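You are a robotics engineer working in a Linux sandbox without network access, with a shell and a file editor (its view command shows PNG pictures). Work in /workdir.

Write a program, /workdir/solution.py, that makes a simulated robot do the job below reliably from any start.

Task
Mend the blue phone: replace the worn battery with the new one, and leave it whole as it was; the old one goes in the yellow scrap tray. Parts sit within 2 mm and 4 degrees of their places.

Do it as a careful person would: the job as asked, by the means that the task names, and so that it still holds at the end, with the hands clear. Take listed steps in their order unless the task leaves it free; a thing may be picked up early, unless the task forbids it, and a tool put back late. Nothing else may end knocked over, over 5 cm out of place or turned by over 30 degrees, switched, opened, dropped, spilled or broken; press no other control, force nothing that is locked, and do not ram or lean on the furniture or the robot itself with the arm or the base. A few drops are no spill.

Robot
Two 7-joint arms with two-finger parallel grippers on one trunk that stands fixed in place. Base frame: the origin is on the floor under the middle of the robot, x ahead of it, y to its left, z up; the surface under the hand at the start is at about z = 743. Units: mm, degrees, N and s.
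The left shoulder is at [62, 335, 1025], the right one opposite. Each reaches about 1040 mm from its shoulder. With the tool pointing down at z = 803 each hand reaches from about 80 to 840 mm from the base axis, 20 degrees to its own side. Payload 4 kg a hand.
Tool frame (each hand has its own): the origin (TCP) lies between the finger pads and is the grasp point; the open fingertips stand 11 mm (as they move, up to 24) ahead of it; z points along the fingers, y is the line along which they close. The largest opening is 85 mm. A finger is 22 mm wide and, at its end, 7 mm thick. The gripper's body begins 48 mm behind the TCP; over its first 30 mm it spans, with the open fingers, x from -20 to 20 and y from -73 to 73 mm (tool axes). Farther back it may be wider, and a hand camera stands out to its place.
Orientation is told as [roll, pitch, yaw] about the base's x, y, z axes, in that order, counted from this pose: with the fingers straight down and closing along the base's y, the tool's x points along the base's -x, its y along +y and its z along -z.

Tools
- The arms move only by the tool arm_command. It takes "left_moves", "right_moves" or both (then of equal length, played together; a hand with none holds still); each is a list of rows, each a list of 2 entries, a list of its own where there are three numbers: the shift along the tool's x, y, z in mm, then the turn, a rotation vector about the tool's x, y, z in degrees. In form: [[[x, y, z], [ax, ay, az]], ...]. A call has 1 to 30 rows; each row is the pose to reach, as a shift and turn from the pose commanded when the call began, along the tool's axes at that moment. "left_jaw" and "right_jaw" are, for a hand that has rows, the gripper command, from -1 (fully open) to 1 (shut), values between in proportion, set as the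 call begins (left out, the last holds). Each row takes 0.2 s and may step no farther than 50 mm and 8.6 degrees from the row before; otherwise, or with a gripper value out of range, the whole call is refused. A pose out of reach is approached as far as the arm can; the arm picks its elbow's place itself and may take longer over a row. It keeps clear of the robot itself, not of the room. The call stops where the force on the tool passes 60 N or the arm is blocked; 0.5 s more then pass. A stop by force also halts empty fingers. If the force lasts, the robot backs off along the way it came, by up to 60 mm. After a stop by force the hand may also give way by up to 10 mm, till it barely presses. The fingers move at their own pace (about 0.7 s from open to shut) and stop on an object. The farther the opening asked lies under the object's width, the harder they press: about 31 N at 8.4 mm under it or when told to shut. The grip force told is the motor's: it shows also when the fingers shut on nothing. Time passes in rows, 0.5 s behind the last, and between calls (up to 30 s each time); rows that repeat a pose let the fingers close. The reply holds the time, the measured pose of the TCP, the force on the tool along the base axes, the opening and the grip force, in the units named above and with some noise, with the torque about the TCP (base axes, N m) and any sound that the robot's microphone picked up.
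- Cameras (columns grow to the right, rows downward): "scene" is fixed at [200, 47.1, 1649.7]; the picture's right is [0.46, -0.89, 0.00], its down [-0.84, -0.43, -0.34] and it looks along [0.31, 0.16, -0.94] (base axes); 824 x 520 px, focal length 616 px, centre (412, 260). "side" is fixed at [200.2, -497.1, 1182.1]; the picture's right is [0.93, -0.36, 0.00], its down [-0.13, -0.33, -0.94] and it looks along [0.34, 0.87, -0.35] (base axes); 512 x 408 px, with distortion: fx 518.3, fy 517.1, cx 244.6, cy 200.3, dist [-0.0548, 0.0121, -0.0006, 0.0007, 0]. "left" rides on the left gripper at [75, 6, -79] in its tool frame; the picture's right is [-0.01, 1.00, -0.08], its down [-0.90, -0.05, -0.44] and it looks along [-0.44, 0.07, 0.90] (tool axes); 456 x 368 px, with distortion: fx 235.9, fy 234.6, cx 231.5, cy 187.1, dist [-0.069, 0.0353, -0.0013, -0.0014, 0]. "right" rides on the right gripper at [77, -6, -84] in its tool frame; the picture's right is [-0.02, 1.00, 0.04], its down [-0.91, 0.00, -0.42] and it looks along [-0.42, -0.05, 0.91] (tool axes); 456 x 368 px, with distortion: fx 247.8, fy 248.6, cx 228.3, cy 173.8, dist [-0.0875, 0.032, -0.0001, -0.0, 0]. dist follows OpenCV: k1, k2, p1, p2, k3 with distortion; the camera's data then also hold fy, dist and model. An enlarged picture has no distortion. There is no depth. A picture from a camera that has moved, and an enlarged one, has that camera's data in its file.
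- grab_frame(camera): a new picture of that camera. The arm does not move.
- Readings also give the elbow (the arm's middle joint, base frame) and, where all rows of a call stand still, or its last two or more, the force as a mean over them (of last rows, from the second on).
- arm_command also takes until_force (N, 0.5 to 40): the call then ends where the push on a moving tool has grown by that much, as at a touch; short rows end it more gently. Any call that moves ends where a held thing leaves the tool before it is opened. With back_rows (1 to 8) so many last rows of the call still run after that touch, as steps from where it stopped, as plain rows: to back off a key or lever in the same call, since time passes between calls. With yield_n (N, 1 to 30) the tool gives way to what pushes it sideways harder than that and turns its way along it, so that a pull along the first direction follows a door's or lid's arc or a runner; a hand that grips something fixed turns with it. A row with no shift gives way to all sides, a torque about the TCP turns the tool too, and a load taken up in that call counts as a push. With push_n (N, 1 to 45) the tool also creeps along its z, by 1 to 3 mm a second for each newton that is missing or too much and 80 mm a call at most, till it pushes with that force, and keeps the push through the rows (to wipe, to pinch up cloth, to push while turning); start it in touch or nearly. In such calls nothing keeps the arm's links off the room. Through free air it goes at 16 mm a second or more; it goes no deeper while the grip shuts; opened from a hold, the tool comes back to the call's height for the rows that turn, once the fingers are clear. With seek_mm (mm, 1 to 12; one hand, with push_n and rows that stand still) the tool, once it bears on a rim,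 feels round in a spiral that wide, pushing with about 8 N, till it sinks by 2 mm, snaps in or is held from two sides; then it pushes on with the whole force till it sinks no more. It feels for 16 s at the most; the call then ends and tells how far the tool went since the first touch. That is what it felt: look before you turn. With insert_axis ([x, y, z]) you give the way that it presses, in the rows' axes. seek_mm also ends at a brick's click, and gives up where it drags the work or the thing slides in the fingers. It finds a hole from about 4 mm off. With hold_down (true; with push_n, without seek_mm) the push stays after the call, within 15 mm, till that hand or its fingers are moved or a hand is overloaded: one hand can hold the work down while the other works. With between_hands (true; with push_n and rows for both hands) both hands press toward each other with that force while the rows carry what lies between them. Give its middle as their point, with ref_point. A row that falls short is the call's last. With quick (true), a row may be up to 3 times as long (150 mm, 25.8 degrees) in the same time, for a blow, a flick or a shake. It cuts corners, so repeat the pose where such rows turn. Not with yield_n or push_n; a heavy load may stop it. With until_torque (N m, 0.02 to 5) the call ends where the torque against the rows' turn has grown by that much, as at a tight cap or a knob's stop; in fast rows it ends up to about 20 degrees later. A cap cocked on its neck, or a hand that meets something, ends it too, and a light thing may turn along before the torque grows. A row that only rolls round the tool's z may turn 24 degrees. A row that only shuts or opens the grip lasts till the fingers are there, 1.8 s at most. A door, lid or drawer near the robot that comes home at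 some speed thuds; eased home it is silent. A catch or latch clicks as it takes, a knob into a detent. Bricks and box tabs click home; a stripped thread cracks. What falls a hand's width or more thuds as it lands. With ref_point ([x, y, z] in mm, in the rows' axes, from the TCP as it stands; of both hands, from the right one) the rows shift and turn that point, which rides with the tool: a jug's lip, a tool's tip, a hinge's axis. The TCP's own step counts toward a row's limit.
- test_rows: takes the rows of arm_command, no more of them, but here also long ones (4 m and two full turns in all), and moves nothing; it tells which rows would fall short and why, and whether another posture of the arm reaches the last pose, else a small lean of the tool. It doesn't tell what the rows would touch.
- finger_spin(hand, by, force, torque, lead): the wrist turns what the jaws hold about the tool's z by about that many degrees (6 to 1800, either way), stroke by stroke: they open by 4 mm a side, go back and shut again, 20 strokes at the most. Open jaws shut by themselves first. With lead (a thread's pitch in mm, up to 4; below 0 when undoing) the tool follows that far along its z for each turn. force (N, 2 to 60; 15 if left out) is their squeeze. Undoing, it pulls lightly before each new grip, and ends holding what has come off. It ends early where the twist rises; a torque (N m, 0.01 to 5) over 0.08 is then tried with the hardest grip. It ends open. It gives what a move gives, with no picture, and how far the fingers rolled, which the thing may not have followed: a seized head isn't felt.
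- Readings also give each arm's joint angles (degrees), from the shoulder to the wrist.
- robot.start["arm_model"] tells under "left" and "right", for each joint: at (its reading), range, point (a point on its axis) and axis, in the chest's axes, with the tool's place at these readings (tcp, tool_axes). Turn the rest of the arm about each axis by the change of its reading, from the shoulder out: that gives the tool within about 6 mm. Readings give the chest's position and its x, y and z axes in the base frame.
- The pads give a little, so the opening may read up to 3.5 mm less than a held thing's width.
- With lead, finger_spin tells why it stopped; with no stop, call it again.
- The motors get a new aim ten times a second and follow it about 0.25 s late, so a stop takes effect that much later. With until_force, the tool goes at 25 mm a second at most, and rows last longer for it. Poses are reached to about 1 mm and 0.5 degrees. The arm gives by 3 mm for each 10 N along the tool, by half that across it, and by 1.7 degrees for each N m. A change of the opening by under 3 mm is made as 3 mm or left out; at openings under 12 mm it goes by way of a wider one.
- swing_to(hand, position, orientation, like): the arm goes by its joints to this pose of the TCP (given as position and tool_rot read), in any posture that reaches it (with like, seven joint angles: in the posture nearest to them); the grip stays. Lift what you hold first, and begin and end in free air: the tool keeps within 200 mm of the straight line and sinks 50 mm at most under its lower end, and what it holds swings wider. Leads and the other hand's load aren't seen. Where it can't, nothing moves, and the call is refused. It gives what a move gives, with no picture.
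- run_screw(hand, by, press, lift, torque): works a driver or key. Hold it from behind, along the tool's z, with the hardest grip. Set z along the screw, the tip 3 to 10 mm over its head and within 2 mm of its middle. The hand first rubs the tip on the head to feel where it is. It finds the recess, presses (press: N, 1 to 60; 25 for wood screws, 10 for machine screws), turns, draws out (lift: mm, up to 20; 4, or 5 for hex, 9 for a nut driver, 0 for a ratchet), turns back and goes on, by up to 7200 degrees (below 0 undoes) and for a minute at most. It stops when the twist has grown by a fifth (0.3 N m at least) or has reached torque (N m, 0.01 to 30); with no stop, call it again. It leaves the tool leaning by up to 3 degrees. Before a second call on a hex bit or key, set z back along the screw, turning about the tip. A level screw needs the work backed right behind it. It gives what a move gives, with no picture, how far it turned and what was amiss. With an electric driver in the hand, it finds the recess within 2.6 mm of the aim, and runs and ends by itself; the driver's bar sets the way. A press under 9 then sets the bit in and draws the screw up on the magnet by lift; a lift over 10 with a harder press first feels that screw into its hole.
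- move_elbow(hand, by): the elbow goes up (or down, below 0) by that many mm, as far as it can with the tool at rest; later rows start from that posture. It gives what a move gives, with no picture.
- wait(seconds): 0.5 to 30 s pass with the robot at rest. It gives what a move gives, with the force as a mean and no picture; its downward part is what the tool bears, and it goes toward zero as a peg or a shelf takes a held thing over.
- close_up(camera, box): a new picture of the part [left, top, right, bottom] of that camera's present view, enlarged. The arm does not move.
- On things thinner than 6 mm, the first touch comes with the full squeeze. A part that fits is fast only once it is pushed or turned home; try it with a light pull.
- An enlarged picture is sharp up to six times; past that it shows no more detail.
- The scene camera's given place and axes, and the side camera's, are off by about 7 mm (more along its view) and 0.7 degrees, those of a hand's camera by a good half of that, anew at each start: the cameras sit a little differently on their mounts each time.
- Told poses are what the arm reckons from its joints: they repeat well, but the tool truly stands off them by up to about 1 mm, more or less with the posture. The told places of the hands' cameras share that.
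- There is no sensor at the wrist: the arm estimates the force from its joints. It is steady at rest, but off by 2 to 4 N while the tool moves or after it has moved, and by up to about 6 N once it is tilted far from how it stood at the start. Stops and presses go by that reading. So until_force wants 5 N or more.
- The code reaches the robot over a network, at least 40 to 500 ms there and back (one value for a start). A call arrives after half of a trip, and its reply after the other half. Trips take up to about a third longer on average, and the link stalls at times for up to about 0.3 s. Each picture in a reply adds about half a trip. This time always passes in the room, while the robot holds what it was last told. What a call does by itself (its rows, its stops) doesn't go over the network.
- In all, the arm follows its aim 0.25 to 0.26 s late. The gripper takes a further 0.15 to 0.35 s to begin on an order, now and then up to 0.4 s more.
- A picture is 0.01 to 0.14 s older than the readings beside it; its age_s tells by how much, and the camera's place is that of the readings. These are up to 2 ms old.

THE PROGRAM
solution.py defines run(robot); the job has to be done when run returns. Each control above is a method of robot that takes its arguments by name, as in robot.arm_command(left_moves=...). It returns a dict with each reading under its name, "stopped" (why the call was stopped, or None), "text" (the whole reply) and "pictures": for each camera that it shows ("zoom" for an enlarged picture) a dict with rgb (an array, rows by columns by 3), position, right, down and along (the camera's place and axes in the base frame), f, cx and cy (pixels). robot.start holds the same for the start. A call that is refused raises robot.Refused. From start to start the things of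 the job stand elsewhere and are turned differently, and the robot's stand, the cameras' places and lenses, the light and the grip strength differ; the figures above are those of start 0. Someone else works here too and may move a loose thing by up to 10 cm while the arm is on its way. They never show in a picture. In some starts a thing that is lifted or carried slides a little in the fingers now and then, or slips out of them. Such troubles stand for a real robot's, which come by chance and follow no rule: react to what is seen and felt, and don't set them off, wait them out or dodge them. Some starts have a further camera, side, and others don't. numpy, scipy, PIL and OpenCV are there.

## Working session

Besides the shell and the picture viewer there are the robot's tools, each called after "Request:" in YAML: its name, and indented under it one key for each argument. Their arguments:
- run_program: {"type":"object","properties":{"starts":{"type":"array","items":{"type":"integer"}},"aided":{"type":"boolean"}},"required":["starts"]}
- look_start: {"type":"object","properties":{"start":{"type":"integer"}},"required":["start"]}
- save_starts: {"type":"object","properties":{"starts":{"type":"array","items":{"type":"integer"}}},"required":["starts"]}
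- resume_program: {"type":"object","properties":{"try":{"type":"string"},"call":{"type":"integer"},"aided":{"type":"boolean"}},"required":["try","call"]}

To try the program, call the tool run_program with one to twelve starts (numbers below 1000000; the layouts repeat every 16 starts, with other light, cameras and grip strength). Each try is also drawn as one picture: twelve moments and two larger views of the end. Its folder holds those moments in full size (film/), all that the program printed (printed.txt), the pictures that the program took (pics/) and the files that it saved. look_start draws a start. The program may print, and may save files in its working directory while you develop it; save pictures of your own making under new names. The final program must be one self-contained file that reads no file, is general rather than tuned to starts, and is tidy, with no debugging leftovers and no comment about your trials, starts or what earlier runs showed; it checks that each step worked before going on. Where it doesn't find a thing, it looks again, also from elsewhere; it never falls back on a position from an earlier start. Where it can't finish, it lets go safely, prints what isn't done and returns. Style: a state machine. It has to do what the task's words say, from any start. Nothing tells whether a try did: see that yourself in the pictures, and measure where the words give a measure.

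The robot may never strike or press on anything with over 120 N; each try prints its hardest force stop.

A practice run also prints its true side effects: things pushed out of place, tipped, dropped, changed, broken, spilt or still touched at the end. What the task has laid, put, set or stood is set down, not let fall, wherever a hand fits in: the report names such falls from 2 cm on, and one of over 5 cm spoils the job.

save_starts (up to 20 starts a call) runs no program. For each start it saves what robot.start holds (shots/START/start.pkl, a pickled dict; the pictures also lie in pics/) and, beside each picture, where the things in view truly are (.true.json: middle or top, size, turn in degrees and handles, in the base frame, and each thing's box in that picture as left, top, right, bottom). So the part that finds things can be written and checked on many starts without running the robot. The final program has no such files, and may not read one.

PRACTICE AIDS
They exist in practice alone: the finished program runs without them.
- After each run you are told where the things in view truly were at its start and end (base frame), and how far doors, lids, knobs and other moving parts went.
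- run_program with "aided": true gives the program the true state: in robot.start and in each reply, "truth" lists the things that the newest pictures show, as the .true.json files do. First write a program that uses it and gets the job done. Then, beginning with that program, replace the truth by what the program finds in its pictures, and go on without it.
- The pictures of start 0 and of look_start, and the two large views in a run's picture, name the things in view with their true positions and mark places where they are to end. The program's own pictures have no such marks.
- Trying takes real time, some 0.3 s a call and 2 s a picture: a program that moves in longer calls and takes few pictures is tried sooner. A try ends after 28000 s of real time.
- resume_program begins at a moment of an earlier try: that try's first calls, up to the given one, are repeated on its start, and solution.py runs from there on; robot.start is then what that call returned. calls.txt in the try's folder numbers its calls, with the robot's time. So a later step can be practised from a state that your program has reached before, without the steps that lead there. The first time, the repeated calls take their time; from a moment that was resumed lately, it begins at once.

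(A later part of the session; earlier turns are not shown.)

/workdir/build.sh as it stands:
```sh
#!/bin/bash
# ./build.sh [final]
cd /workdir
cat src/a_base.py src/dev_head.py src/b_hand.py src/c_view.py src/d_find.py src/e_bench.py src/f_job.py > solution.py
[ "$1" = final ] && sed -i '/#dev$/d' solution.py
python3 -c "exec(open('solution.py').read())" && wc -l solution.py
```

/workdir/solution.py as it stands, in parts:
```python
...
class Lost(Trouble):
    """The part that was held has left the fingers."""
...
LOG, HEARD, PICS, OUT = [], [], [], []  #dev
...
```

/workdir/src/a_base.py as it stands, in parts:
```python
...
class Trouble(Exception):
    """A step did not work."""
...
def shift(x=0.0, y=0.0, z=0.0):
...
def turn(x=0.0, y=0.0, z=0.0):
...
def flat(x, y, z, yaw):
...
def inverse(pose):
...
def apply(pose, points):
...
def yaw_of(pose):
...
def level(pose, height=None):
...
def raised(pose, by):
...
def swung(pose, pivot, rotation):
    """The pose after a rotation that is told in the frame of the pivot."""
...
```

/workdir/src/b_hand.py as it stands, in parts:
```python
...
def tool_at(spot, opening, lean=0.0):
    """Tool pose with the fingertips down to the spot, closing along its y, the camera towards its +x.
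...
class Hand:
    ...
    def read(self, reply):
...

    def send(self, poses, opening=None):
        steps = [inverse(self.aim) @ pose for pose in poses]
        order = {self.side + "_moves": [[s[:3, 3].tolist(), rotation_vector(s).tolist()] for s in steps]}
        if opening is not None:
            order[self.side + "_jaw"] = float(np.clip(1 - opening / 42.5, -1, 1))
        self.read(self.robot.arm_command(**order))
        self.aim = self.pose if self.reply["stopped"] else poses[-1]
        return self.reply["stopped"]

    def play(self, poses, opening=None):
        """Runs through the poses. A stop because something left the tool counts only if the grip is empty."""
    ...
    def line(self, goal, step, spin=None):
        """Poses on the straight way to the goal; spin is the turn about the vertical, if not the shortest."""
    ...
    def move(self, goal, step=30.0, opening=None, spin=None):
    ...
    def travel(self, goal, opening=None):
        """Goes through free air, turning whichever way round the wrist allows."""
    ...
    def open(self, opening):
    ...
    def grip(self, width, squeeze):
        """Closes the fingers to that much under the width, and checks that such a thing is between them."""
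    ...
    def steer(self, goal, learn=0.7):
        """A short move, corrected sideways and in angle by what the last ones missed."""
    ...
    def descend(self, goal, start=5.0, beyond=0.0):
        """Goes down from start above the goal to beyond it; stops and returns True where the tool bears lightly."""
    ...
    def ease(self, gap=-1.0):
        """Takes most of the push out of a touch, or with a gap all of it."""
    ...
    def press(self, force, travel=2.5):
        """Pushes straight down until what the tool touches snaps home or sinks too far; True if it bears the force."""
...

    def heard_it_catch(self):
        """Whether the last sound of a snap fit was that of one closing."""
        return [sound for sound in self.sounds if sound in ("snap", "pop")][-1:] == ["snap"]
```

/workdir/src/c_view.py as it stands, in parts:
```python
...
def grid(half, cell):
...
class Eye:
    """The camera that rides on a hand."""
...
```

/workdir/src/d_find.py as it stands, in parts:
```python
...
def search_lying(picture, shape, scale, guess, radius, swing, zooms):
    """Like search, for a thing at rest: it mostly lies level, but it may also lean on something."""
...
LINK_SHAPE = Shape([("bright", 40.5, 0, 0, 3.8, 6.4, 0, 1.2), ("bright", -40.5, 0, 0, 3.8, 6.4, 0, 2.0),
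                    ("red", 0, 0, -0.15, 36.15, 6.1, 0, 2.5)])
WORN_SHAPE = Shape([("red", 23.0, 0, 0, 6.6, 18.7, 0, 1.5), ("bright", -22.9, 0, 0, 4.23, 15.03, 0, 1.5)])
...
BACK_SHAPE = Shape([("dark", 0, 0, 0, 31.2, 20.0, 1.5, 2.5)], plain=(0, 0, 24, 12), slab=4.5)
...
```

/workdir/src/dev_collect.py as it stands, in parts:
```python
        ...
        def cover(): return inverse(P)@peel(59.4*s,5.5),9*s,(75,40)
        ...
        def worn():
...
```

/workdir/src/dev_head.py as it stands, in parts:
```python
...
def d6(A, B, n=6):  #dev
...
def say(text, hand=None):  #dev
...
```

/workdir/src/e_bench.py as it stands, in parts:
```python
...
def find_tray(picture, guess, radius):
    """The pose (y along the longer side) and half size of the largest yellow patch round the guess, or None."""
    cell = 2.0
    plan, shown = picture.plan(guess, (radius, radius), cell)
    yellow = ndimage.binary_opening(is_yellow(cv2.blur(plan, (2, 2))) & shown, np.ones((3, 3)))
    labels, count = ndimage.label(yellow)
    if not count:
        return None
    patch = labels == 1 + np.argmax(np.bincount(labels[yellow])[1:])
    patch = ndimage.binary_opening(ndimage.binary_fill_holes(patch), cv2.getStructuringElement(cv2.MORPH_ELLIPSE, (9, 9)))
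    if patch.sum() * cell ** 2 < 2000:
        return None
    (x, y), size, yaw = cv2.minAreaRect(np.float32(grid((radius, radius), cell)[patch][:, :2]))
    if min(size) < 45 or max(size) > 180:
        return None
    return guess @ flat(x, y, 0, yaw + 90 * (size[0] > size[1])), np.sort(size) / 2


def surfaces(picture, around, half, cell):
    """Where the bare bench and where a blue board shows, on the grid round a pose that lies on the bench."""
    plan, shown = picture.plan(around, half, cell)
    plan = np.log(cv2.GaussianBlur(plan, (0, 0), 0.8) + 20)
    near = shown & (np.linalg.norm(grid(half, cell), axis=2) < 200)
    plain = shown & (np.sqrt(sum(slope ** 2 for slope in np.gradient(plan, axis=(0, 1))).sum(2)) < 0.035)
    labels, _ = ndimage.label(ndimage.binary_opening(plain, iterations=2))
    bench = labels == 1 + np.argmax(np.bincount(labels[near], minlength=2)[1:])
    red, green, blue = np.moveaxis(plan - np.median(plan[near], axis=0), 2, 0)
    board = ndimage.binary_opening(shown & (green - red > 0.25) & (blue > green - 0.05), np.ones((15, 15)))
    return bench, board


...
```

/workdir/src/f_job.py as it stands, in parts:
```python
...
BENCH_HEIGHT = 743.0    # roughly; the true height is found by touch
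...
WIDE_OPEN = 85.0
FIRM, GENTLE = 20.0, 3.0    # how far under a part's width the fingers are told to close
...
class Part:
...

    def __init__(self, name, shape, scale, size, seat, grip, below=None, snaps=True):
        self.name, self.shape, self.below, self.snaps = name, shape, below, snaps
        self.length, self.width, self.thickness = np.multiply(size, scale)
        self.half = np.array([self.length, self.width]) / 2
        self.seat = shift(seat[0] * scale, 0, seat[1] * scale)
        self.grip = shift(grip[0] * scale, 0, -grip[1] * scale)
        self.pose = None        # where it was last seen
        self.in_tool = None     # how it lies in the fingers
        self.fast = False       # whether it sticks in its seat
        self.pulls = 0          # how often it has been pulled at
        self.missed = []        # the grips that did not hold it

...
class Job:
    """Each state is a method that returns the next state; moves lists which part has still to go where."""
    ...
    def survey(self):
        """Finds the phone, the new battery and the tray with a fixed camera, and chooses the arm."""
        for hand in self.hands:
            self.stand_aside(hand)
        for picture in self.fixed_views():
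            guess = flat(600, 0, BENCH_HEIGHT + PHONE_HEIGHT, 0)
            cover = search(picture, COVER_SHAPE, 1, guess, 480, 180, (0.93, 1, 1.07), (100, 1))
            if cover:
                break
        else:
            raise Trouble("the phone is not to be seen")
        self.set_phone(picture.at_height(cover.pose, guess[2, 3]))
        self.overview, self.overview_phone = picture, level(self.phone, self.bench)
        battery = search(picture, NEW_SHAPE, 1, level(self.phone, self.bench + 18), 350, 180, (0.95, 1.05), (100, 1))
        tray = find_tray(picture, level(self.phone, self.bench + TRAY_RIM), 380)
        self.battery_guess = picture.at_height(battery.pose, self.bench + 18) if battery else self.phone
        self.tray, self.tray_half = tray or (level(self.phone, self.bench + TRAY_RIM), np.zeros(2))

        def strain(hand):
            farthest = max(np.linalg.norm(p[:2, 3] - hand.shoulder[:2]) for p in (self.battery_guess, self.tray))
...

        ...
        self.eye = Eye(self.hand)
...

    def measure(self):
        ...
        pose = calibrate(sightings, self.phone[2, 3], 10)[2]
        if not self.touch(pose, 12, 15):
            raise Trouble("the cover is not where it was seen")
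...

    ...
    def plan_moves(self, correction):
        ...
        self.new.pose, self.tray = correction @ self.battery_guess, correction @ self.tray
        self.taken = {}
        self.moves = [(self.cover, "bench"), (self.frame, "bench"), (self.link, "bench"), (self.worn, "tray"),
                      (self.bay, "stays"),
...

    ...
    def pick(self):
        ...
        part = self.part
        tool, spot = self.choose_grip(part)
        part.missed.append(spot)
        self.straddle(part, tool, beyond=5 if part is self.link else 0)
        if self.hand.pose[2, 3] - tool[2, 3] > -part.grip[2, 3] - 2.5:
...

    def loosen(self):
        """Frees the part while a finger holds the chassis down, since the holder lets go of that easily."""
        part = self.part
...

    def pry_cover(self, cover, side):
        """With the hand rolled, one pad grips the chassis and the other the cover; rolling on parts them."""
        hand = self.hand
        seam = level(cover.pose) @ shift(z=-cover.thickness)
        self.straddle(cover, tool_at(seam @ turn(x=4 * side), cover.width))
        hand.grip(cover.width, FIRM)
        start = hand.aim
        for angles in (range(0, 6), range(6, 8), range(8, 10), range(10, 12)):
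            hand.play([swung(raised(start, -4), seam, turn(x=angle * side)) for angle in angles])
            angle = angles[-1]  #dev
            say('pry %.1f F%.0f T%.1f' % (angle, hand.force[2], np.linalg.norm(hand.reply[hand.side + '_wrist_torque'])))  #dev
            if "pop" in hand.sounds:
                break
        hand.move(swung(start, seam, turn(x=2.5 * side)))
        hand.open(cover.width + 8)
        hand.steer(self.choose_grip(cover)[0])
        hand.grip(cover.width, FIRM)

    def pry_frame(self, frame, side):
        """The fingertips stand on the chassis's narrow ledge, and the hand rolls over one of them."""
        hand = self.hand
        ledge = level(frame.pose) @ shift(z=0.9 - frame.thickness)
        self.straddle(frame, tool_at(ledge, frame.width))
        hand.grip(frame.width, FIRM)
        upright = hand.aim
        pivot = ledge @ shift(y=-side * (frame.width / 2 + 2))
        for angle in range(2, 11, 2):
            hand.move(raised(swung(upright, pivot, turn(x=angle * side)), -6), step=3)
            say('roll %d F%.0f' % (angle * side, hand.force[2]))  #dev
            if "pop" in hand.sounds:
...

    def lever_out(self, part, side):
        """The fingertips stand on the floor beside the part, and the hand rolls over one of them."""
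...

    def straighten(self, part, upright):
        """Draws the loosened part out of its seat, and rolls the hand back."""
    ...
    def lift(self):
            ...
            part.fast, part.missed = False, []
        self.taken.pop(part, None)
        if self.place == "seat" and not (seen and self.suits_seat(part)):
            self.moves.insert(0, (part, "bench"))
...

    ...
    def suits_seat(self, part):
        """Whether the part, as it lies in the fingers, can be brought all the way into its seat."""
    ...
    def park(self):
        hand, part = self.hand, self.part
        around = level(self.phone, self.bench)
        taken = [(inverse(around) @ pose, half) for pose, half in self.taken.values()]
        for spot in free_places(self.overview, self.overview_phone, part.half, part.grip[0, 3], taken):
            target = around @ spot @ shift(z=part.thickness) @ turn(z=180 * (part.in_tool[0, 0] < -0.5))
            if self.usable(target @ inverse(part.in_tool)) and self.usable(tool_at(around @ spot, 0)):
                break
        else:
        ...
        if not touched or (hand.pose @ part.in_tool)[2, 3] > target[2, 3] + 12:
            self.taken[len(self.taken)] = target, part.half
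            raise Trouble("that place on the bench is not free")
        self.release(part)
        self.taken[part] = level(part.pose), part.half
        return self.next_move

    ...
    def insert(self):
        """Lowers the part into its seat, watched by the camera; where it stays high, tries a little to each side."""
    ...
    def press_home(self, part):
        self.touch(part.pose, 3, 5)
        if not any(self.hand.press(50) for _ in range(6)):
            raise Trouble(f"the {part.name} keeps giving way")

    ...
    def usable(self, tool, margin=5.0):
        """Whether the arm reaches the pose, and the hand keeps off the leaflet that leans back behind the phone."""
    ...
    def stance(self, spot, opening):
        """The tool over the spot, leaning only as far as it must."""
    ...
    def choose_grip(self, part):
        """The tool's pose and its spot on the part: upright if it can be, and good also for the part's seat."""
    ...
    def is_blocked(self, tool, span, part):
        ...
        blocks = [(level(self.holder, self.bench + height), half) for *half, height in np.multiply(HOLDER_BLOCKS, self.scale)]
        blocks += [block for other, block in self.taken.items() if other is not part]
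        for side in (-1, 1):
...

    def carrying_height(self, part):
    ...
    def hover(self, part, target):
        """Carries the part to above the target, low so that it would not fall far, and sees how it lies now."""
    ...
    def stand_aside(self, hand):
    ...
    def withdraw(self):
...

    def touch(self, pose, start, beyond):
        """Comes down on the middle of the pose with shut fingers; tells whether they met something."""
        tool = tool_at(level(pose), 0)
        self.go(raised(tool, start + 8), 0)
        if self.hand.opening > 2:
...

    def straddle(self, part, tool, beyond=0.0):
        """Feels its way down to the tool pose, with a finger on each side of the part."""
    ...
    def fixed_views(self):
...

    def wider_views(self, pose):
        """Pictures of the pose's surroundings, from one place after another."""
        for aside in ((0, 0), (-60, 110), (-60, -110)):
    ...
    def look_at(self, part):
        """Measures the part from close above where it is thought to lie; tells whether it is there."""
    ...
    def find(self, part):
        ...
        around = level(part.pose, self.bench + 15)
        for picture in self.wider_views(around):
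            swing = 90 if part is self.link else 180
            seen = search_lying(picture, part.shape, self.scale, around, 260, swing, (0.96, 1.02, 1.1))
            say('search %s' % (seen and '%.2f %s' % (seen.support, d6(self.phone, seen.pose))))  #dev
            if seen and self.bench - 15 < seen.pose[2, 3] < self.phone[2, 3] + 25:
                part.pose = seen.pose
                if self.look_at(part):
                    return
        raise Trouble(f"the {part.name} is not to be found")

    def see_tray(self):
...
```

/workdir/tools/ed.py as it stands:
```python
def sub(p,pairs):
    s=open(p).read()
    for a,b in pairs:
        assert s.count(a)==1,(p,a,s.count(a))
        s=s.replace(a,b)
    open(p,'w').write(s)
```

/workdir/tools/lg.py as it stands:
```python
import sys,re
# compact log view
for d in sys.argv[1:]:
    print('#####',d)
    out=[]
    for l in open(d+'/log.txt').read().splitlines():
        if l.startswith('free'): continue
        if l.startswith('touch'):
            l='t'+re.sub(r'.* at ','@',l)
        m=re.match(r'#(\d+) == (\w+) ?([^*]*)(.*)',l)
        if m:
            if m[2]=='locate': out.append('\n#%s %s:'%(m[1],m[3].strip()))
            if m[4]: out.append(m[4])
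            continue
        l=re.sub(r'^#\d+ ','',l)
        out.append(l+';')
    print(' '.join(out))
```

```bash
cd /workdir && python3 - <<'EOF'
import sys; sys.path.insert(0,'tools')
from ed import sub
s=open('src/f_job.py').read()
i=s.index('    def pry_cover(self'); j=s.index('    def lever_out(self')
s=s[:i]+'''    def pry_cover(self, cover, side):
        """With the hand rolled, one pad grips the chassis and the other the cover; then both take the cover."""
        hand = self.hand
        seam = level(cover.pose) @ shift(z=-cover.thickness) @ turn(x=4 * side)
        start = self.roll_apart(cover, seam, side)
        hand.move(swung(start, seam, turn(x=2.5 * side)))
        hand.open(cover.width + 8)
        hand.steer(self.choose_grip(cover)[0])
        hand.grip(cover.width, FIRM)

    def pry_frame(self, frame, side):
        """The fingertips come to stand on the narrow ledge that the chassis has round the frame."""
        ledge = level(frame.pose) @ shift(z=0.9 - frame.thickness)
        self.straighten(frame, self.roll_apart(frame, ledge, side))

    def roll_apart(self, part, spot, side):
        """Grips at the spot, bears down and rolls until the snap fit pops; returns the pose before the roll."""
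        hand = self.hand
        self.straddle(part, tool_at(spot, part.width))
        hand.grip(part.width, FIRM)
        start = hand.aim
        for angles in (range(0, 6), range(6, 8), range(8, 10), range(10, 12)):
            hand.play([swung(raised(start, -4), spot, turn(x=angle * side)) for angle in angles])
            say('roll %d F%.0f' % (angles[-1] * side, hand.force[2]))  #dev
            if "pop" in hand.sounds:
                break
        return start

'''+s[j:]
open('src/f_job.py','w').write(s)

s=open('src/e_bench.py').read()
i=s.index('def surfaces(')
s=s[:i]+'''class Room:
    """The free room on the bench, from a picture taken before the work; middle is a pose on the bench."""

    CELL, HALF = 3.0, (420, 420)

    def __init__(self, picture, middle):
        self.picture, self.middle = picture, middle
        self.points = grid(self.HALF, self.CELL)
        self.distance = np.linalg.norm(self.points, axis=2)
        self.taken = {}     # pose and half size of what lies there since

    def surfaces(self, frame):
        """Where the bare bench is, where a blue board is and where nothing is in the way, on the frame's grid."""
        plan, shown = self.picture.plan(frame, self.HALF, self.CELL)
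        plan = np.log(cv2.GaussianBlur(plan, (0, 0), 0.8) + 20)
        near = shown & (self.distance < 200)
        plain = shown & (np.sqrt(sum(slope ** 2 for slope in np.gradient(plan, axis=(0, 1))).sum(2)) < 0.035)
        labels, _ = ndimage.label(ndimage.binary_opening(plain, iterations=2))
        bench = labels == 1 + np.argmax(np.bincount(labels[near], minlength=2)[1:])
        red, green, blue = np.moveaxis(plan - np.median(plan[near], axis=0), 2, 0)
        board = ndimage.binary_opening(shown & (green - red > 0.25) & (blue > green - 0.05), np.ones((15, 15)))
        clear = bench | ndimage.binary_dilation(board, iterations=4)
        for pose, half in self.taken.values():
            clear &= np.any(np.abs(apply(inverse(pose) @ frame, self.points)[..., :2]) > half, -1)
        return bench, board, clear

    def cells(self, half):
        return np.ceil(2 * np.divide(half, self.CELL)).astype(int)

    def free_places(self, half, grip):
        """Poses with room for a part, and for the fingers at grip (mm) along it; the best ones come first."""
        def fits(mask, size):
            return ndimage.minimum_filter(mask, self.cells(size), mode="constant")

        found = []
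        for yaw in range(-90, 91, 10):
            bench, board, clear = self.surfaces(self.middle @ turn(z=yaw))
            room = (fits(bench, half) | fits(board, half)) & fits(clear, half + 6)
            room &= np.roll(fits(clear, (18, half[1] + 24)), -round(grip / self.CELL), 0)
            tight = ~fits(clear, half + (8, 26))
            cost = self.distance - 150 * board + 150 * tight + 150 * (abs(yaw) > 40) + 0.2 * abs(yaw)
            found += [(cost[r, c], yaw, *self.points[r, c, :2]) for r, c in 2 * np.argwhere(room[::2, ::2])]
        return (self.middle @ turn(z=yaw) @ shift(x, y) for _, yaw, x, y in sorted(found))

    def way_out(self, pose, half):
        """The shift that takes a part at the pose most freely over the bare bench into open space."""
        def merit(way):
            cells = [tuple(np.round((start + way * share) / self.CELL).astype(int)) for share in np.linspace(0.2, 1, 5)]
            return 2 * np.mean([passable[cell] for cell in cells]) + roomy[cells[-1]] - np.linalg.norm(way) / 1000

        frame = flat(*self.middle[:3, 3], yaw_of(pose))
        bench, _, clear = self.surfaces(frame)
        passable, roomy = [ndimage.uniform_filter(1.0 * (bench & clear), self.cells(half + gap)) for gap in (0, 18)]
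        start = np.clip((inverse(frame) @ pose)[:2, 3], -350, 350) + self.HALF
        ways = [turn(z=angle)[:2, 0] * length for angle in range(0, 360, 15) for length in (35, 60)]
        return shift(*frame[:2, :2] @ max(ways, key=merit))


'''
open('src/e_bench.py','w').write(s)
sub('src/e_bench.py',[("""    patch = ndimage.binary_opening(ndimage.binary_fill_holes(patch), cv2.getStructuringElement(cv2.MORPH_ELLIPSE, (9, 9)))
""","""    disc = cv2.getStructuringElement(cv2.MORPH_ELLIPSE, (9, 9))
    patch = ndimage.binary_opening(ndimage.binary_fill_holes(patch), disc)
""")])
sub('src/f_job.py',[
('''        """Finds the phone, the new battery and the tray with a fixed camera, and chooses the arm."""''','''        """Finds the phone, the new battery and the tray from afar, and chooses the arm."""'''),
("        for picture in self.fixed_views():\n            guess","        for picture in self.far_views():\n            guess"),
("        self.overview, self.overview_phone = picture, level(self.phone, self.bench)\n","        self.overview = picture\n"),
("        self.taken = {}\n","        self.overview.camera = correction @ self.overview.camera\n        self.room = Room(self.overview, level(self.phone, self.bench))\n"),
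("        self.taken.pop(part, None)\n","        self.room.taken.pop(part, None)\n"),
('''        around = level(self.phone, self.bench)
        taken = [(inverse(around) @ pose, half) for pose, half in self.taken.values()]
        for spot in free_places(self.overview, self.overview_phone, part.half, part.grip[0, 3], taken):
            target = around @ spot @ shift(z=part.thickness) @ turn(z=180 * (part.in_tool[0, 0] < -0.5))
            if self.usable(target @ inverse(part.in_tool)) and self.usable(tool_at(around @ spot, 0)):
''','''        for spot in self.room.free_places(part.half, part.grip[0, 3]):
            target = spot @ shift(z=part.thickness) @ turn(z=180 * (part.in_tool[0, 0] < -0.5))
            if self.usable(target @ inverse(part.in_tool)) and self.usable(tool_at(spot, 0)):
'''),
("self.taken[len(self.taken)] = target","self.room.taken[object()] = target"),
("        self.taken[part] = level","        self.room.taken[part] = level"),
("in self.taken.items() if","in self.room.taken.items() if"),
('''        tool, spot = self.choose_grip(part)
        part.missed.append(spot)
''','''        if len(part.missed) >= 2:
            return self.drag
        tool, spot = self.choose_grip(part)
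        part.missed.append(spot)
'''),
('''    def loosen(self):
''','''    def drag(self):
        """Slides a part that is hemmed in out into the open, with the fingertips on top of it."""
        hand, part = self.hand, self.part
        part.missed = []
        self.room.taken.pop(part, None)
        way = self.room.way_out(part.pose, part.half)
        if not self.touch(part.pose, 10, 8):
            raise Trouble(f"the {part.name} is not where it was seen")
        hand.press(10, travel=12)
        hand.move(way @ raised(hand.aim, -3), step=4)
        say('drag %s F%s' % (d6(np.eye(4), way, 4), hand.force.round()))  #dev
        part.pose = way @ part.pose
        return self.locate

    def loosen(self):
'''),
("        tool = tool_at(level(pose), 0)\n","        tool = self.stance(level(pose) @ turn(z=180 * (pose[0, 0] < 0)), 0)\n"),
('''    def wider_views(self, pose):
''','''    def far_views(self):
        """Pictures of the whole bench: from the fixed cameras, then from each hand held high above it."""
        yield from self.fixed_views()
        for hand in self.hands:
            hand.travel(tool_at(flat(500, hand.outward * 170, BENCH_HEIGHT + 300, 0), WIDE_OPEN, 30))
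            picture = Eye(hand).view
            self.stand_aside(hand)
            yield picture

    def wider_views(self, pose):
'''),
('''        for picture in self.wider_views(around):
            swing = 90 if part is self.link else 180
            seen = search_lying(picture, part.shape, self.scale, around, 260, swing, (0.96, 1.02, 1.1))
            say('search %s' % (seen and '%.2f %s' % (seen.support, d6(self.phone, seen.pose))))  #dev
            if seen and self.bench - 15 < seen.pose[2, 3] < self.phone[2, 3] + 25:
                part.pose = seen.pose
                if self.look_at(part):
                    return
''','''        for picture in self.wider_views(around):
            for shape in (WORN_SHAPE, BACK_SHAPE) if part is self.worn else (part.shape,):
                swing = 90 if shape in (LINK_SHAPE, BACK_SHAPE) else 180
                seen = search_lying(picture, shape, self.scale, around, 260, swing, (0.96, 1.02, 1.1))
                say('search %s' % (seen and '%.2f %s' % (seen.support, d6(self.phone, seen.pose))))  #dev
                if seen and self.bench - 15 < seen.pose[2, 3] < self.phone[2, 3] + 25:
                    part.pose, part.shape = seen.pose, shape
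                    if self.look_at(part):
                        return
'''),
])
EOF
grep -n "taken\|overview" src/f_job.py; ./build.sh
```

```text
95:        self.overview = picture
150:        self.overview.camera = correction @ self.overview.camera
151:        self.room = Room(self.overview, level(self.phone, self.bench))
207:        self.room.taken.pop(part, None)
285:        self.room.taken.pop(part, None)
320:            self.room.taken[object()] = target, part.half
323:        self.room.taken[part] = level(part.pose), part.half
497:        blocks += [block for other, block in self.room.taken.items() if other is not part]
1337 solution.py
```

```bash
cd /workdir && python3 - <<'EOF'
import sys; sys.path.insert(0,'tools')
from ed import sub
sub('src/e_bench.py',[("for length in (35, 60)]","for length in (25, 42)]")])
sub('src/f_job.py',[
('''    def touch(self, pose, start, beyond):
        """Comes down on the middle of the pose with shut fingers; tells whether they met something."""
        tool = self.stance(level(pose) @ turn(z=180 * (pose[0, 0] < 0)), 0)
''','''    def touch(self, tool, start, beyond):
        """Comes down to the tool pose with shut fingers; tells whether they met something."""
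'''),
("if not self.touch(pose, 12, 15):","if not self.touch(tool_at(pose, 0), 12, 15):"),
("        self.touch(part.pose, 3, 5)\n","        self.touch(tool_at(level(part.pose), 0), 3, 5)\n"),
('''        way = self.room.way_out(part.pose, part.half)
        if not self.touch(part.pose, 10, 8):
''','''        if np.all(np.abs((inverse(self.tray) @ part.pose)[:2, 3]) < self.tray_half):
            way = shift(*(self.tray - part.pose)[:2, 3])
        else:
            way = self.room.way_out(part.pose, part.half)
        if not self.touch(self.stance(flat(*part.pose[:3, 3], yaw_of(self.ahead)), 0), 10, 8):
'''),
])
EOF
cat > src/t_drag.py <<'EOF'


class DropJob(Job):
    n = 0
    def fixed_views(self):
        if self.moves: yield from Job.fixed_views(self)
    def plan_moves(self, c):
        Job.plan_moves(self, c)
        self.moves = [(self.new, "bench")]
        self.rng = np.random.default_rng(int(self.scale * 1e3))
    def finish(self): self.withdraw()
    def locate(self):
        r = Job.locate(self); say('AT %s' % d6(self.phone, self.part.pose)); return r
    def park(self):
        self.n += 1; self.troubles = 0
        if self.n > 6: return Job.park(self)
        r = self.rng; hand, part = self.hand, self.part
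        while True:
            if r.random() < 0.7:
                a = self.phone @ flat(r.uniform(-90, 40), r.choice([-1, 1]) * r.uniform(40, 80), 0, r.uniform(-40, 40))
            else:
                a = self.tray @ flat(r.uniform(-30, 30), r.choice([-1, 1]) * r.uniform(35, 75), 0, r.uniform(-180, 180))
            a = level(a, self.carrying_height(part))
            if self.usable(a @ inverse(part.in_tool), 0): break
        self.hover(part, a)
        say('DROP')
        hand.open(hand.opening + 8)
        part.missed = [np.eye(4)] * 2
        raise Lost("test")
def run(robot):
    try: return DropJob(robot).run()
    finally:
        say('end'); open('log.txt', 'w').write('\n'.join(LOG) + '\n'); pickle.dump(PICS, open('pics.pkl', 'wb'))
EOF
./build.sh && cat src/t_drag.py >> solution.py
```

```text
1339 solution.py
```

Request:
run_program:
  starts: [12,9,0]
  aided: true

```text
start 12: the program ran to its end; ended at 672 s after 587 calls; force stops 0; side effects: none; picture: runs/042_start12/film.png
truly, at the start (base frame, mm): new battery middle [451.0, -148.0, 760.0], turned -62.0 degrees; phone chassis middle [578.0, -65.0, 774.0], turned -95.0 degrees; blue back cover middle [578.0, -65.0, 778.0], turned -95.0 degrees; scrap top [604.0, -232.0, 748.0], turned -87.0 degrees; blue parts board middle [589.0, 132.0, 747.0], turned -140.0 degrees; blue cleaning caddy middle [476.0, -543.0, 764.0], turned -95.0 degrees; yellow scrap tray middle [604.0, -232.0, 756.0], turned -87.0 degrees; small battery board middle [465.0, -177.0, 751.0], turned -59.0 degrees; white spray bottle middle [615.0, -711.0, 797.0], turned -95.0 degrees; clear screen lens middle [607.0, 378.0, 758.0], turned -99.0 degrees; white keymat middle [541.0, 388.0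, 760.0], turned -99.0 degrees; leaflet middle [841.0, -95.0, 867.0], turned -92.0 degrees; small display middle [672.0, 367.0, 758.0], turned -99.0 degrees; leaflet middle [794.0, -679.0, 867.0], turned -92.0 degrees; small wooden rack middle [581.0, -773.0, 781.0], turned -95.0 degrees
truly, at the end (base frame, mm): new battery middle [580.0, 66.0, 753.0], turned -75.0 degrees; phone chassis middle [578.0, -65.0, 774.0], turned -95.0 degrees; blue back cover middle [578.0, -65.0, 778.0], turned -95.0 degrees; scrap top [604.0, -232.0, 748.0], turned -87.0 degrees; small battery board middle [465.0, -178.0, 751.0], turned -59.0 degrees; blue parts board middle [589.0, 133.0, 747.0], turned -140.0 degrees; yellow scrap tray middle [604.0, -232.0, 756.0], turned -87.0 degrees; blue cleaning caddy middle [476.0, -543.0, 764.0], turned -95.0 degrees; white spray bottle middle [615.0, -711.0, 797.0], turned -95.0 degrees; leaflet middle [841.0, -95.0, 867.0], turned -92.0 degrees
park: test
looking for the new battery
pick: the fingers find no room beside the new battery
park: test
lift: the part is not between the fingers
park: test
looking for the new battery
park: test
looking for the new battery
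park: the part is not between the fingers
looking for the new battery
park: test
looking for the new battery
looking for the new battery

start 9: the program ran to its end; ended at 1111 s after 724 calls; force stops 0; side effects: none; picture: runs/042_start9/film.png
truly, at the start (base frame, mm): new battery middle [606.0, 5.0, 748.0], turned 129.0 degrees; phone chassis middle [694.0, 198.0, 761.0], turned -80.0 degrees; blue back cover middle [694.0, 198.0, 764.0], turned -80.0 degrees; scrap top [768.0, 38.0, 736.0], turned -65.0 degrees; blue parts board middle [603.0, 376.0, 735.0], turned -119.0 degrees; small battery board middle [622.0, -19.0, 739.0], turned -51.0 degrees; small display middle [592.0, 669.0, 747.0], turned -101.0 degrees; clear screen lens middle [529.0, 681.0, 746.0], turned -101.0 degrees; white keymat middle [466.0, 694.0, 748.0], turned -101.0 degrees
truly, at the end (base frame, mm): new battery middle [620.0, 253.0, 739.0], turned 107.0 degrees; phone chassis middle [694.0, 198.0, 761.0], turned -80.0 degrees; blue back cover middle [694.0, 198.0, 764.0], turned -80.0 degrees; scrap top [768.0, 38.0, 736.0], turned -65.0 degrees; small battery board middle [622.0, -19.0, 739.0], turned -51.0 degrees; blue parts board middle [603.0, 376.0, 735.0], turned -119.0 degrees; yellow scrap tray middle [768.0, 38.0, 745.0], turned -65.0 degrees; leaflet middle [932.0, 273.0, 868.0], turned -87.0 degrees
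park: test
looking for the new battery
park: test
looking for the new battery
park: test
looking for the new battery
park: test
looking for the new battery
looking for the new battery
park: test
looking for the new battery
locate: the new battery is not to be found
looking for the new battery
locate: the new battery is not to be found
looking for the new battery
locate: the new battery is not to be found
looking for the new battery
locate: the new battery is not to be found
looking for the new battery
locate: the new battery is not to be found
looking for the new battery
locate: the new battery is not to be found
looking for the new battery
locate: the new battery is not to be found
looking for the new battery
locate: the new battery is not to be found
looking for the new battery
locate: the new battery is not to be found
looking for the new battery
locate: the new battery is not to be found
looking for the new battery
locate: the new battery is not to be found
Not done: new battery to the bench

start 0: the program ran to its end; ended at 227 s after 200 calls; force stops 0; side effects: none; picture: runs/042_start0/film.png
truly, at the start (base frame, mm): new battery middle [437.0, 132.0, 758.0], turned 69.0 degrees; phone chassis middle [539.0, 270.0, 772.0], turned -80.0 degrees; blue back cover middle [539.0, 270.0, 775.0], turned -80.0 degrees; scrap top [616.0, 161.0, 747.0], turned -86.0 degrees; blue parts board middle [556.0, 450.0, 746.0], turned -113.0 degrees; small battery board middle [427.0, 98.0, 750.0], turned -116.0 degrees; blue cleaning caddy middle [546.0, -221.0, 765.0], turned -76.0 degrees; white keymat middle [452.0, 712.0, 759.0], turned -56.0 degrees; yellow scrap tray middle [616.0, 161.0, 756.0], turned -86.0 degrees; clear screen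 lens middle [506.0, 748.0, 757.0], turned -56.0 degrees; silver arrow pad middle [407.0, 771.0, 759.0], turned -56.0 degrees
truly, at the end (base frame, mm): new battery middle [660.0, 281.0, 746.0], turned -42.0 degrees; phone chassis middle [539.0, 270.0, 772.0], turned -80.0 degrees; blue back cover middle [539.0, 270.0, 775.0], turned -80.0 degrees; scrap top [616.0, 160.0, 747.0], turned -86.0 degrees; small battery board middle [427.0, 99.0, 750.0], turned -116.0 degrees; yellow scrap tray middle [616.0, 160.0, 756.0], turned -86.0 degrees; blue parts board middle [556.0, 450.0, 746.0], turned -113.0 degrees; leaflet middle [796.0, 200.0, 866.0], turned -83.0 degrees; blue cleaning caddy middle [546.0, -221.0, 765.0], turned -76.0 degrees
park: test
looking for the new battery
pick: the fingers find no room beside the new battery
pick: the fingers find no room beside the new battery
locate: the new battery is out of reach
locate: the new battery is out of reach
locate: the new battery is out of reach
locate: the new battery is out of reach
locate: the new battery is out of reach
locate: the new battery is out of reach
locate: the new battery is out of reach
locate: the new battery is out of reach
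locate: the new battery is out of reach
Not done: new battery to the bench
```

```bash
cd /workdir && python3 tools/lg.py runs/042_start12 runs/042_start9 runs/042_start0 | sed 's/new battery>bench: //; s/TROUBLE test;//; s/search [01]\.[0-9]* ([^)]*)/S/g' | cut -c1-230 | awk '!/not to be found|out of reach/ || n++%10==0'; grep -n "DROP" runs/042_start9/log.txt | tail -1
```

```text
##### runs/042_start12
t@-1.8 F5; cal s1.036 left (578.1 -64.8 782.5 -5.1) mount (-.2 1.3 -3.2 -.1 .1 .1) res [0.14 0.11 0.12 0.13] grip 63; 
#6 AT (-118.4 -93.9 -20.3 0 0 33.4); grip 0.5 20N; held (.4 .3 .2 -.1 -.2 .1); DROP;  
#9 S; AT (25.0 -78.0 -30.7 6.3 1.1 22.0); t@0.9 F6; press F11 (.4 -.2 -.1 0); drag (-40.9 9.6 0 0) F[ 2. -4.  5.]; 
#12 AT (-11.5 -83.7 -30.8 6.3 -.1 2.3); t@20.5 F10; TROUBLE the fingers find no room beside the new battery; 
#14 AT (-11.8 -83.5 -30.9 5.8 -.3 2.3); grip 0.5 21N; held (-1.3 .5 -3.2 4.1 4.1 90.0); DROP;  
#17 AT (-71.4 -72.1 -26.5 -1.5 12.3 13.8); t@2.1 F7; press F13 (.2 -.4 -.3 0); drag (39.1 -15.3 0 0) F[ 0. -1.  1.]; 
#19 AT (-64.0 -72.0 -29.1 -3.7 5.4 15.1); grip -0.4 18N; TROUBLE the part is not between the fingers; 
#21 AT (-66.6 -69.9 -24.8 4.9 -.6 12.7); grip 0.5 20N; held (17.4 .2 .5 0 -.1 .2); DROP;  
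#24 AT (-54.0 69.0 -27.1 -9.3 -5.0 -22.3); t@1.2 F8; press F10 (0 .1 -.1 0); drag (-31.2 28.1 0 0) F[ 1. -2.  3.]; 
#26 S; AT (-66.6 76.9 -33.2 0 0 -28.4); grip 0.5 21N; held (8.4 .3 6.0 -.2 -24.8 .5); DROP;  
#31 AT (-34.0 58.0 -25.7 -14.1 -3.7 -20.4); t@1.2 F8; press F11 (.2 -.3 0 0); drag (-32.2 27.0 0 0) F[2. 0. 1.]; 
#33 S; AT (-41.5 62.0 -26.6 -13.0 -2.6 -22.2); grip 0.5 17N; held (-5.1 .4 -.7 11.5 11.0 89.7); TROUBLE the part is not between the fingers; 
#37 S; AT (12.1 70.9 -25.1 -5.4 -.9 -19.6); grip 0.5 20N; held (7.2 .4 4.2 .5 -20.2 .3); DROP;  
#42 S; AT (37.5 80.6 -30.1 1.4 4.1 2.7); t@0.8 F8; press F10 (.3 -.2 -.1 0); drag (41.0 9.2 0 0) F[-3. -2.  4.]; 
#45 S; AT (48.1 83.3 -33.0 0 0 10.6); grip 0.5 21N; held (3.7 .2 2.1 -.3 -10.0 .2); t@6.0 F7; released (.3 -.2 -.2 -.2 .1 -.1); end;
##### runs/042_start9
t@-2.2 F5; cal s0.983 left (693.8 197.5 768.5 9.8) mount (-1.9 -.5 -6.6 .4 0 .4) res [0.21 0.12 0.12 0.16] grip 85; 
#6 AT (-119.7 -174.4 -18.4 0 0 -151.3); grip 0.5 24N; held (0 0 .5 -.3 .2 -.1); DROP;  
#10 AT (-20.0 -74.5 -27.6 11.1 .1 1.7); t@0.4 F6; press F12 (.5 -.7 -.3 0); drag (-31.5 -27.8 0 0) F[-1.  0.  1.]; 
#12 S; AT (-22.3 -76.9 -28.0 10.3 -.1 -.8); grip 0.5 24N; held (-.5 -.2 1.0 -.5 -.2 .2); DROP;  
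#17 AT (-27.3 -63.4 -27.6 -.3 -7.5 -.6); t@1.7 F4; press F11 (.6 -.6 -.3 0); drag (-14.9 -39.3 0 0) F[1. 1. 2.]; 
#19 S; AT (-27.7 -62.9 -27.4 -.3 -7.4 -.1); grip 0.3 18N; held (.1 .4 -3.9 .1 .6 90.1); DROP;  
#24 AT (13.7 -70.8 -26.2 9.1 -2.4 28.0); t@0.5 F6; press F10 (.5 -.8 -.2 0); drag (-33.3 -25.6 0 0) F[1. 1. 1.]; 
#26 S; AT (10.4 -72.2 -26.7 9.2 -2.0 27.8); grip 0.3 23N; held (-3.2 .1 -1.8 7.6 7.9 89.6); DROP;  
#31 S; AT (1.9 77.6 -28.0 -10.9 .8 -9.7); t@1.0 F5; press F10 (.2 0 -.1 0); drag (29.7 29.7 0 0) F[ 1. -1.  1.]; 
#34 S; AT (1.0 79.1 -29.0 -7.1 .5 -9.3); grip 0.5 23N; held (4.3 0 2.4 -.2 -9.5 -.3); DROP;  
#39 search None; search None; search None; search None; search None; TROUBLE the new battery is not to be found; 
#100 search None; search None; search None; search None; search None; TROUBLE the new battery is not to be found; end;
##### runs/042_start0
t@1.0 F7; cal s1.000 left (538.9 268.9 779.7 10.0) mount (1.7 -.7 -2.0 .3 -.4 -.3) res [0.1  0.11 0.13 0.11] grip 21; 
#6 AT (-124.0 -118.1 -19.4 0 0 148.3); grip 0.2 17N; held (-.1 .2 .1 .8 -.1 .4); DROP;  
#9 S; AT (108.9 -28.2 -26.2 3.0 9.7 36.1); t@3.1 F2; press F11 (.9 -.3 -.3 .1); drag (11.9 22.0 0 0) F[0. 0. 3.]; 
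#12 AT (118.8 -13.4 -27.2 2.6 8.3 36.7); t@4.1 F5; TROUBLE the fingers find no room beside the new battery; 
#14 AT (118.8 -13.6 -27.2 2.5 8.2 36.7); t@4.4 F4; TROUBLE the fingers find no room beside the new battery; 
#15 AT (118.9 -13.5 -27.0 2.6 8.2 36.7); t@2.6 F3; press F13 (.2 0 -.2 .1); drag (11.7 22.1 0 0) F[-0.  1. -2.]; 
90:#39 DROP
```

```bash
cd /workdir && python3 tools/pp.py /tmp/a.png 042_start9:40,41 042_start0:14
```

```text
(no output)
```

View /tmp/a.png

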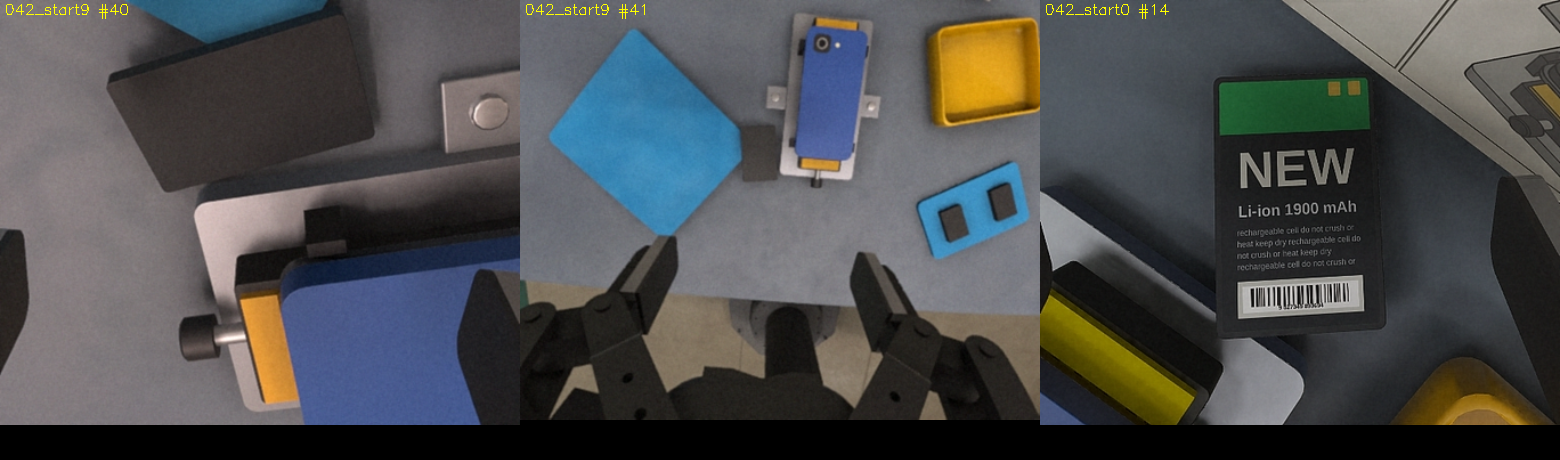

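```bash
cd /workdir && python3 - <<'EOF'
import sys; sys.path.insert(0,'tools')
from ed import sub
sub('src/e_bench.py',[
('''    def way_out(self, pose, half):
        """The shift that takes a part at the pose most freely over the bare bench into open space."""''','''    def ways_out(self, pose, half):
        """Shifts for a part at the pose; those that lead most freely over the bare bench come first."""'''),
("        return shift(*frame[:2, :2] @ max(ways, key=merit))","        return [shift(*frame[:2, :2] @ way) for way in sorted(ways, key=merit, reverse=True)]")])
s=open('src/f_job.py').read()
i=s.index('    def drag(self'); j=s.index('    def loosen(self')
s=s[:i]+'''    def drag(self):
        """Slides a part that is hemmed in out into the open, with the fingertips on top of it."""
        hand, part = self.hand, self.part
        part.missed = []
        self.room.taken.pop(part, None)
        tool = self.stance(flat(*part.pose[:3, 3], yaw_of(self.ahead)), 0)
        if np.all(np.abs((inverse(self.tray) @ part.pose)[:2, 3]) < self.tray_half):
            way = shift(*(self.tray - part.pose)[:2, 3])
        else:
            way = next((way for way in self.room.ways_out(part.pose, part.half) if self.usable(way @ tool)), shift())
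        if not self.touch(tool, 10, 8):
            raise Trouble(f"the {part.name} is not where it was seen")
        hand.slide(way, 10)
        say('drag %s F%s' % (d6(np.eye(4), way, 4), hand.force.round()))  #dev
        part.pose = way @ part.pose
        return self.locate

    def turn_over(self):
        """Stands a battery that lies on its face on end, a little past upright, and lets it tip onto its back."""
        hand, part = self.hand, self.part
        part.pose = level(part.pose) @ turn(z=180 * (part.pose[0, 0] < 0))
        heel = part.pose @ shift(-part.half[0])
        self.straddle(part, tool_at(part.pose @ shift(part.half[0] - 12) @ part.grip, part.width, -30))
        hand.ease()
        hand.grip(part.width, GENTLE)
        arc = [raised(swung(hand.aim, heel, turn(y=-angle)), 5) for angle in range(0, 106, 5)]
        hand.play(arc)
        hand.descend(raised(arc[-1], -5 - part.thickness), 5, 5)
        hand.ease(gap=0.5)
        hand.open(part.width + 16)
        hand.move(raised(hand.aim, 60), step=10)
        part.pose, part.shape = heel @ shift(-part.half[0]), part.face
        return self.locate

'''+s[j:]
open('src/f_job.py','w').write(s)
sub('src/b_hand.py',[
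("    def send(self, poses, opening=None):","    def send(self, poses, opening=None, **options):"),
("self.robot.arm_command(**order))","self.robot.arm_command(**order, **options))"),
('''    def heard_it_catch(self):''','''    def slide(self, way, push):
        """Moves by that shift while it bears down with the push (N)."""
        self.send([self.aim] * 3 + self.line(way @ self.aim, 3.0), push_n=push)
        self.aim = self.pose

    def heard_it_catch(self):''')])
sub('src/f_job.py',[
("        self.name, self.shape, self.below, self.snaps = name, shape, below, snaps\n","        self.name, self.face, self.below, self.snaps = name, face, below, snaps\n"),
("def __init__(self, name, shape, scale,","def __init__(self, name, face, scale,"),
("        self.pose = None        # where","        self.shape = face       # what it shows from above\n        self.pose = None        # where"),
('''        if len(part.missed) >= 2:
''','''        if part is self.new and part.shape is BACK_SHAPE and self.room.taken.pop(part, None):
            return self.turn_over
        if len(part.missed) >= 2:
'''),
('if self.place == "seat" and not (seen and self.suits_seat(part)):','if self.place == "seat" and not (seen and part.shape is part.face and self.suits_seat(part)):'),
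('''        for picture in self.wider_views(around):
            for shape in (WORN_SHAPE, BACK_SHAPE) if part is self.worn else (part.shape,):
''','''        known_from_behind = part is self.worn or part is self.new and self.worn.shape is WORN_SHAPE
        for picture in self.wider_views(around):
            for shape in [part.face, BACK_SHAPE] if known_from_behind else [part.face]:
'''),
])
t=open('src/t_drag.py').read()
t=t.replace('''    def fixed_views(self):
        if self.moves: yield from Job.fixed_views(self)
''','''    flips = 0
    def next_move(self):
        self.flips += 1
        if self.flips in (1, 3):
            self.find(self.new); self.room.taken.pop(self.new); self.moves = [(self.new, "bench")] * 2
            return self.turn_over
        if self.flips == 2: self.moves = [(self.new, "bench")] * 2
        return Job.next_move(self)
''').replace("self.n > 6","self.n > 4")
open('src/t_drag.py','w').write(t)
EOF
./build.sh && cat src/t_drag.py >> solution.py
```

```text
1365 solution.py
```

Request:
run_program:
  starts: [12,9,11]
  aided: true

```text
start 12: the program ran to its end; ended at 767 s after 681 calls; force stops 1, the hardest at 60 N; side effects: none; picture: runs/043_start12/film.png
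truly, at the start (base frame, mm): new battery middle [451.0, -148.0, 760.0], turned -62.0 degrees; phone chassis middle [578.0, -65.0, 774.0], turned -95.0 degrees; blue back cover middle [578.0, -65.0, 778.0], turned -95.0 degrees; scrap top [604.0, -232.0, 748.0], turned -87.0 degrees; blue parts board middle [589.0, 132.0, 747.0], turned -140.0 degrees; blue cleaning caddy middle [476.0, -543.0, 764.0], turned -95.0 degrees; yellow scrap tray middle [604.0, -232.0, 756.0], turned -87.0 degrees; small battery board middle [465.0, -177.0, 751.0], turned -59.0 degrees; white spray bottle middle [615.0, -711.0, 797.0], turned -95.0 degrees; clear screen lens middle [607.0, 378.0, 758.0], turned -99.0 degrees; white keymat middle [541.0, 388.0, 760.0], turned -99.0 degrees; leaflet middle [841.0, -95.0, 867.0], turned -92.0 degrees; small display middle [672.0, 367.0, 758.0], turned -99.0 degrees; leaflet middle [794.0, -679.0, 867.0], turned -92.0 degrees; small wooden rack middle [581.0, -773.0, 781.0], turned -95.0 degrees
truly, at the end (base frame, mm): new battery middle [585.0, 68.0, 753.0], turned -75.0 degrees; phone chassis middle [578.0, -65.0, 774.0], turned -95.0 degrees; blue back cover middle [578.0, -65.0, 778.0], turned -95.0 degrees; scrap top [604.0, -232.0, 748.0], turned -87.0 degrees; small battery board middle [465.0, -177.0, 751.0], turned -59.0 degrees; blue parts board middle [586.0, 139.0, 747.0], turned -142.0 degrees; yellow scrap tray middle [604.0, -232.0, 756.0], turned -87.0 degrees; blue cleaning caddy middle [476.0, -543.0, 764.0], turned -95.0 degrees; leaflet middle [841.0, -95.0, 867.0], turned -92.0 degrees; white spray bottle middle [615.0, -711.0, 797.0], turned -95.0 degrees
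park: the part is not between the fingers
looking for the new battery
park: test
park: test
looking for the new battery
park: test
turn_over: it found no way there; nothing moved
looking for the new battery
park: the part is not between the fingers
looking for the new battery
turn_over: the part is not between the fingers
pick: the part is not between the fingers

start 9: the program ran to its end; ended at 960 s after 694 calls; force stops 0; side effects: none; picture: runs/043_start9/film.png
truly, at the start (base frame, mm): new battery middle [606.0, 5.0, 748.0], turned 129.0 degrees; phone chassis middle [694.0, 198.0, 761.0], turned -80.0 degrees; blue back cover middle [694.0, 198.0, 764.0], turned -80.0 degrees; scrap top [768.0, 38.0, 736.0], turned -65.0 degrees; blue parts board middle [603.0, 376.0, 735.0], turned -119.0 degrees; small battery board middle [622.0, -19.0, 739.0], turned -51.0 degrees; small display middle [592.0, 669.0, 747.0], turned -101.0 degrees; clear screen lens middle [529.0, 681.0, 746.0], turned -101.0 degrees; white keymat middle [466.0, 694.0, 748.0], turned -101.0 degrees
truly, at the end (base frame, mm): new battery middle [620.0, 310.0, 741.0], turned -120.0 degrees; phone chassis middle [694.0, 198.0, 761.0], turned -80.0 degrees; blue back cover middle [694.0, 198.0, 764.0], turned -80.0 degrees; scrap top [768.0, 38.0, 736.0], turned -65.0 degrees; small battery board middle [622.0, -19.0, 739.0], turned -51.0 degrees; blue parts board middle [603.0, 377.0, 735.0], turned -119.0 degrees; yellow scrap tray middle [768.0, 38.0, 745.0], turned -65.0 degrees; leaflet middle [932.0, 273.0, 868.0], turned -87.0 degrees
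park: test
looking for the new battery
park: test
park: test
park: test
looking for the new battery
looking for the new battery

start 11: the program ran to its end; ended at 1472 s after 877 calls; force stops 0; side effects: bs battery on the floor; bs scrap was pushed out of place; picture: runs/043_start11/film.png
truly, at the start (base frame, mm): new battery middle [723.0, -322.0, 753.0], turned 81.0 degrees; phone chassis middle [713.0, -130.0, 766.0], turned -98.0 degrees; blue back cover middle [713.0, -130.0, 770.0], turned -98.0 degrees; scrap top [587.0, -270.0, 740.0], turned 71.0 degrees; blue parts board middle [724.0, 87.0, 740.0], turned -66.0 degrees; yellow scrap tray middle [587.0, -270.0, 749.0], turned 71.0 degrees; blue cleaning caddy middle [586.0, -602.0, 756.0], turned -98.0 degrees; small display middle [716.0, 294.0, 751.0], turned -147.0 degrees; clear screen lens middle [680.0, 350.0, 751.0], turned -147.0 degrees; small battery board middle [730.0, -295.0, 743.0], turned 75.0 degrees
truly, at the end (base frame, mm): new battery middle [164.0, 1176.0, -1.0], turned 4.0 degrees; phone chassis middle [713.0, -130.0, 766.0], turned -98.0 degrees; blue back cover middle [713.0, -130.0, 770.0], turned -98.0 degrees; scrap top [563.0, -3.0, 740.0], turned -168.0 degrees; yellow scrap tray middle [563.0, -3.0, 749.0], turned -168.0 degrees; blue parts board middle [724.0, 87.0, 740.0], turned -66.0 degrees; small battery board middle [731.0, -294.0, 743.0], turned 75.0 degrees; white keymat middle [644.0, 406.0, 753.0], turned -147.0 degrees; leaflet middle [966.0, -118.0, 871.0], turned -99.0 degrees
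park: test
looking for the new battery
pick: the part is not between the fingers
pick: the fingers find no room beside the new battery
park: test
looking for the new battery
looking for the new battery
pick: the fingers find no room beside the new battery
park: test
pick: the fingers find no room beside the new battery
park: test
park: that place on the bench is not free
park: that place on the bench is not free
looking for the new battery
locate: the new battery is not to be found
looking for the new battery
locate: the new battery is not to be found
looking for the new battery
locate: the new battery is not to be found
looking for the new battery
locate: the new battery is not to be found
looking for the new battery
locate: the new battery is not to be found
looking for the new battery
locate: the new battery is not to be found
looking for the new battery
locate: the new battery is not to be found
looking for the new battery
locate: the new battery is not to be found
looking for the new battery
locate: the new battery is not to be found
looking for the new battery
locate: the new battery is not to be found
looking for the new battery
locate: the new battery is not to be found
looking for the new battery
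locate: the new battery is not to be found
Not done: new battery to the bench, new battery to the bench
```

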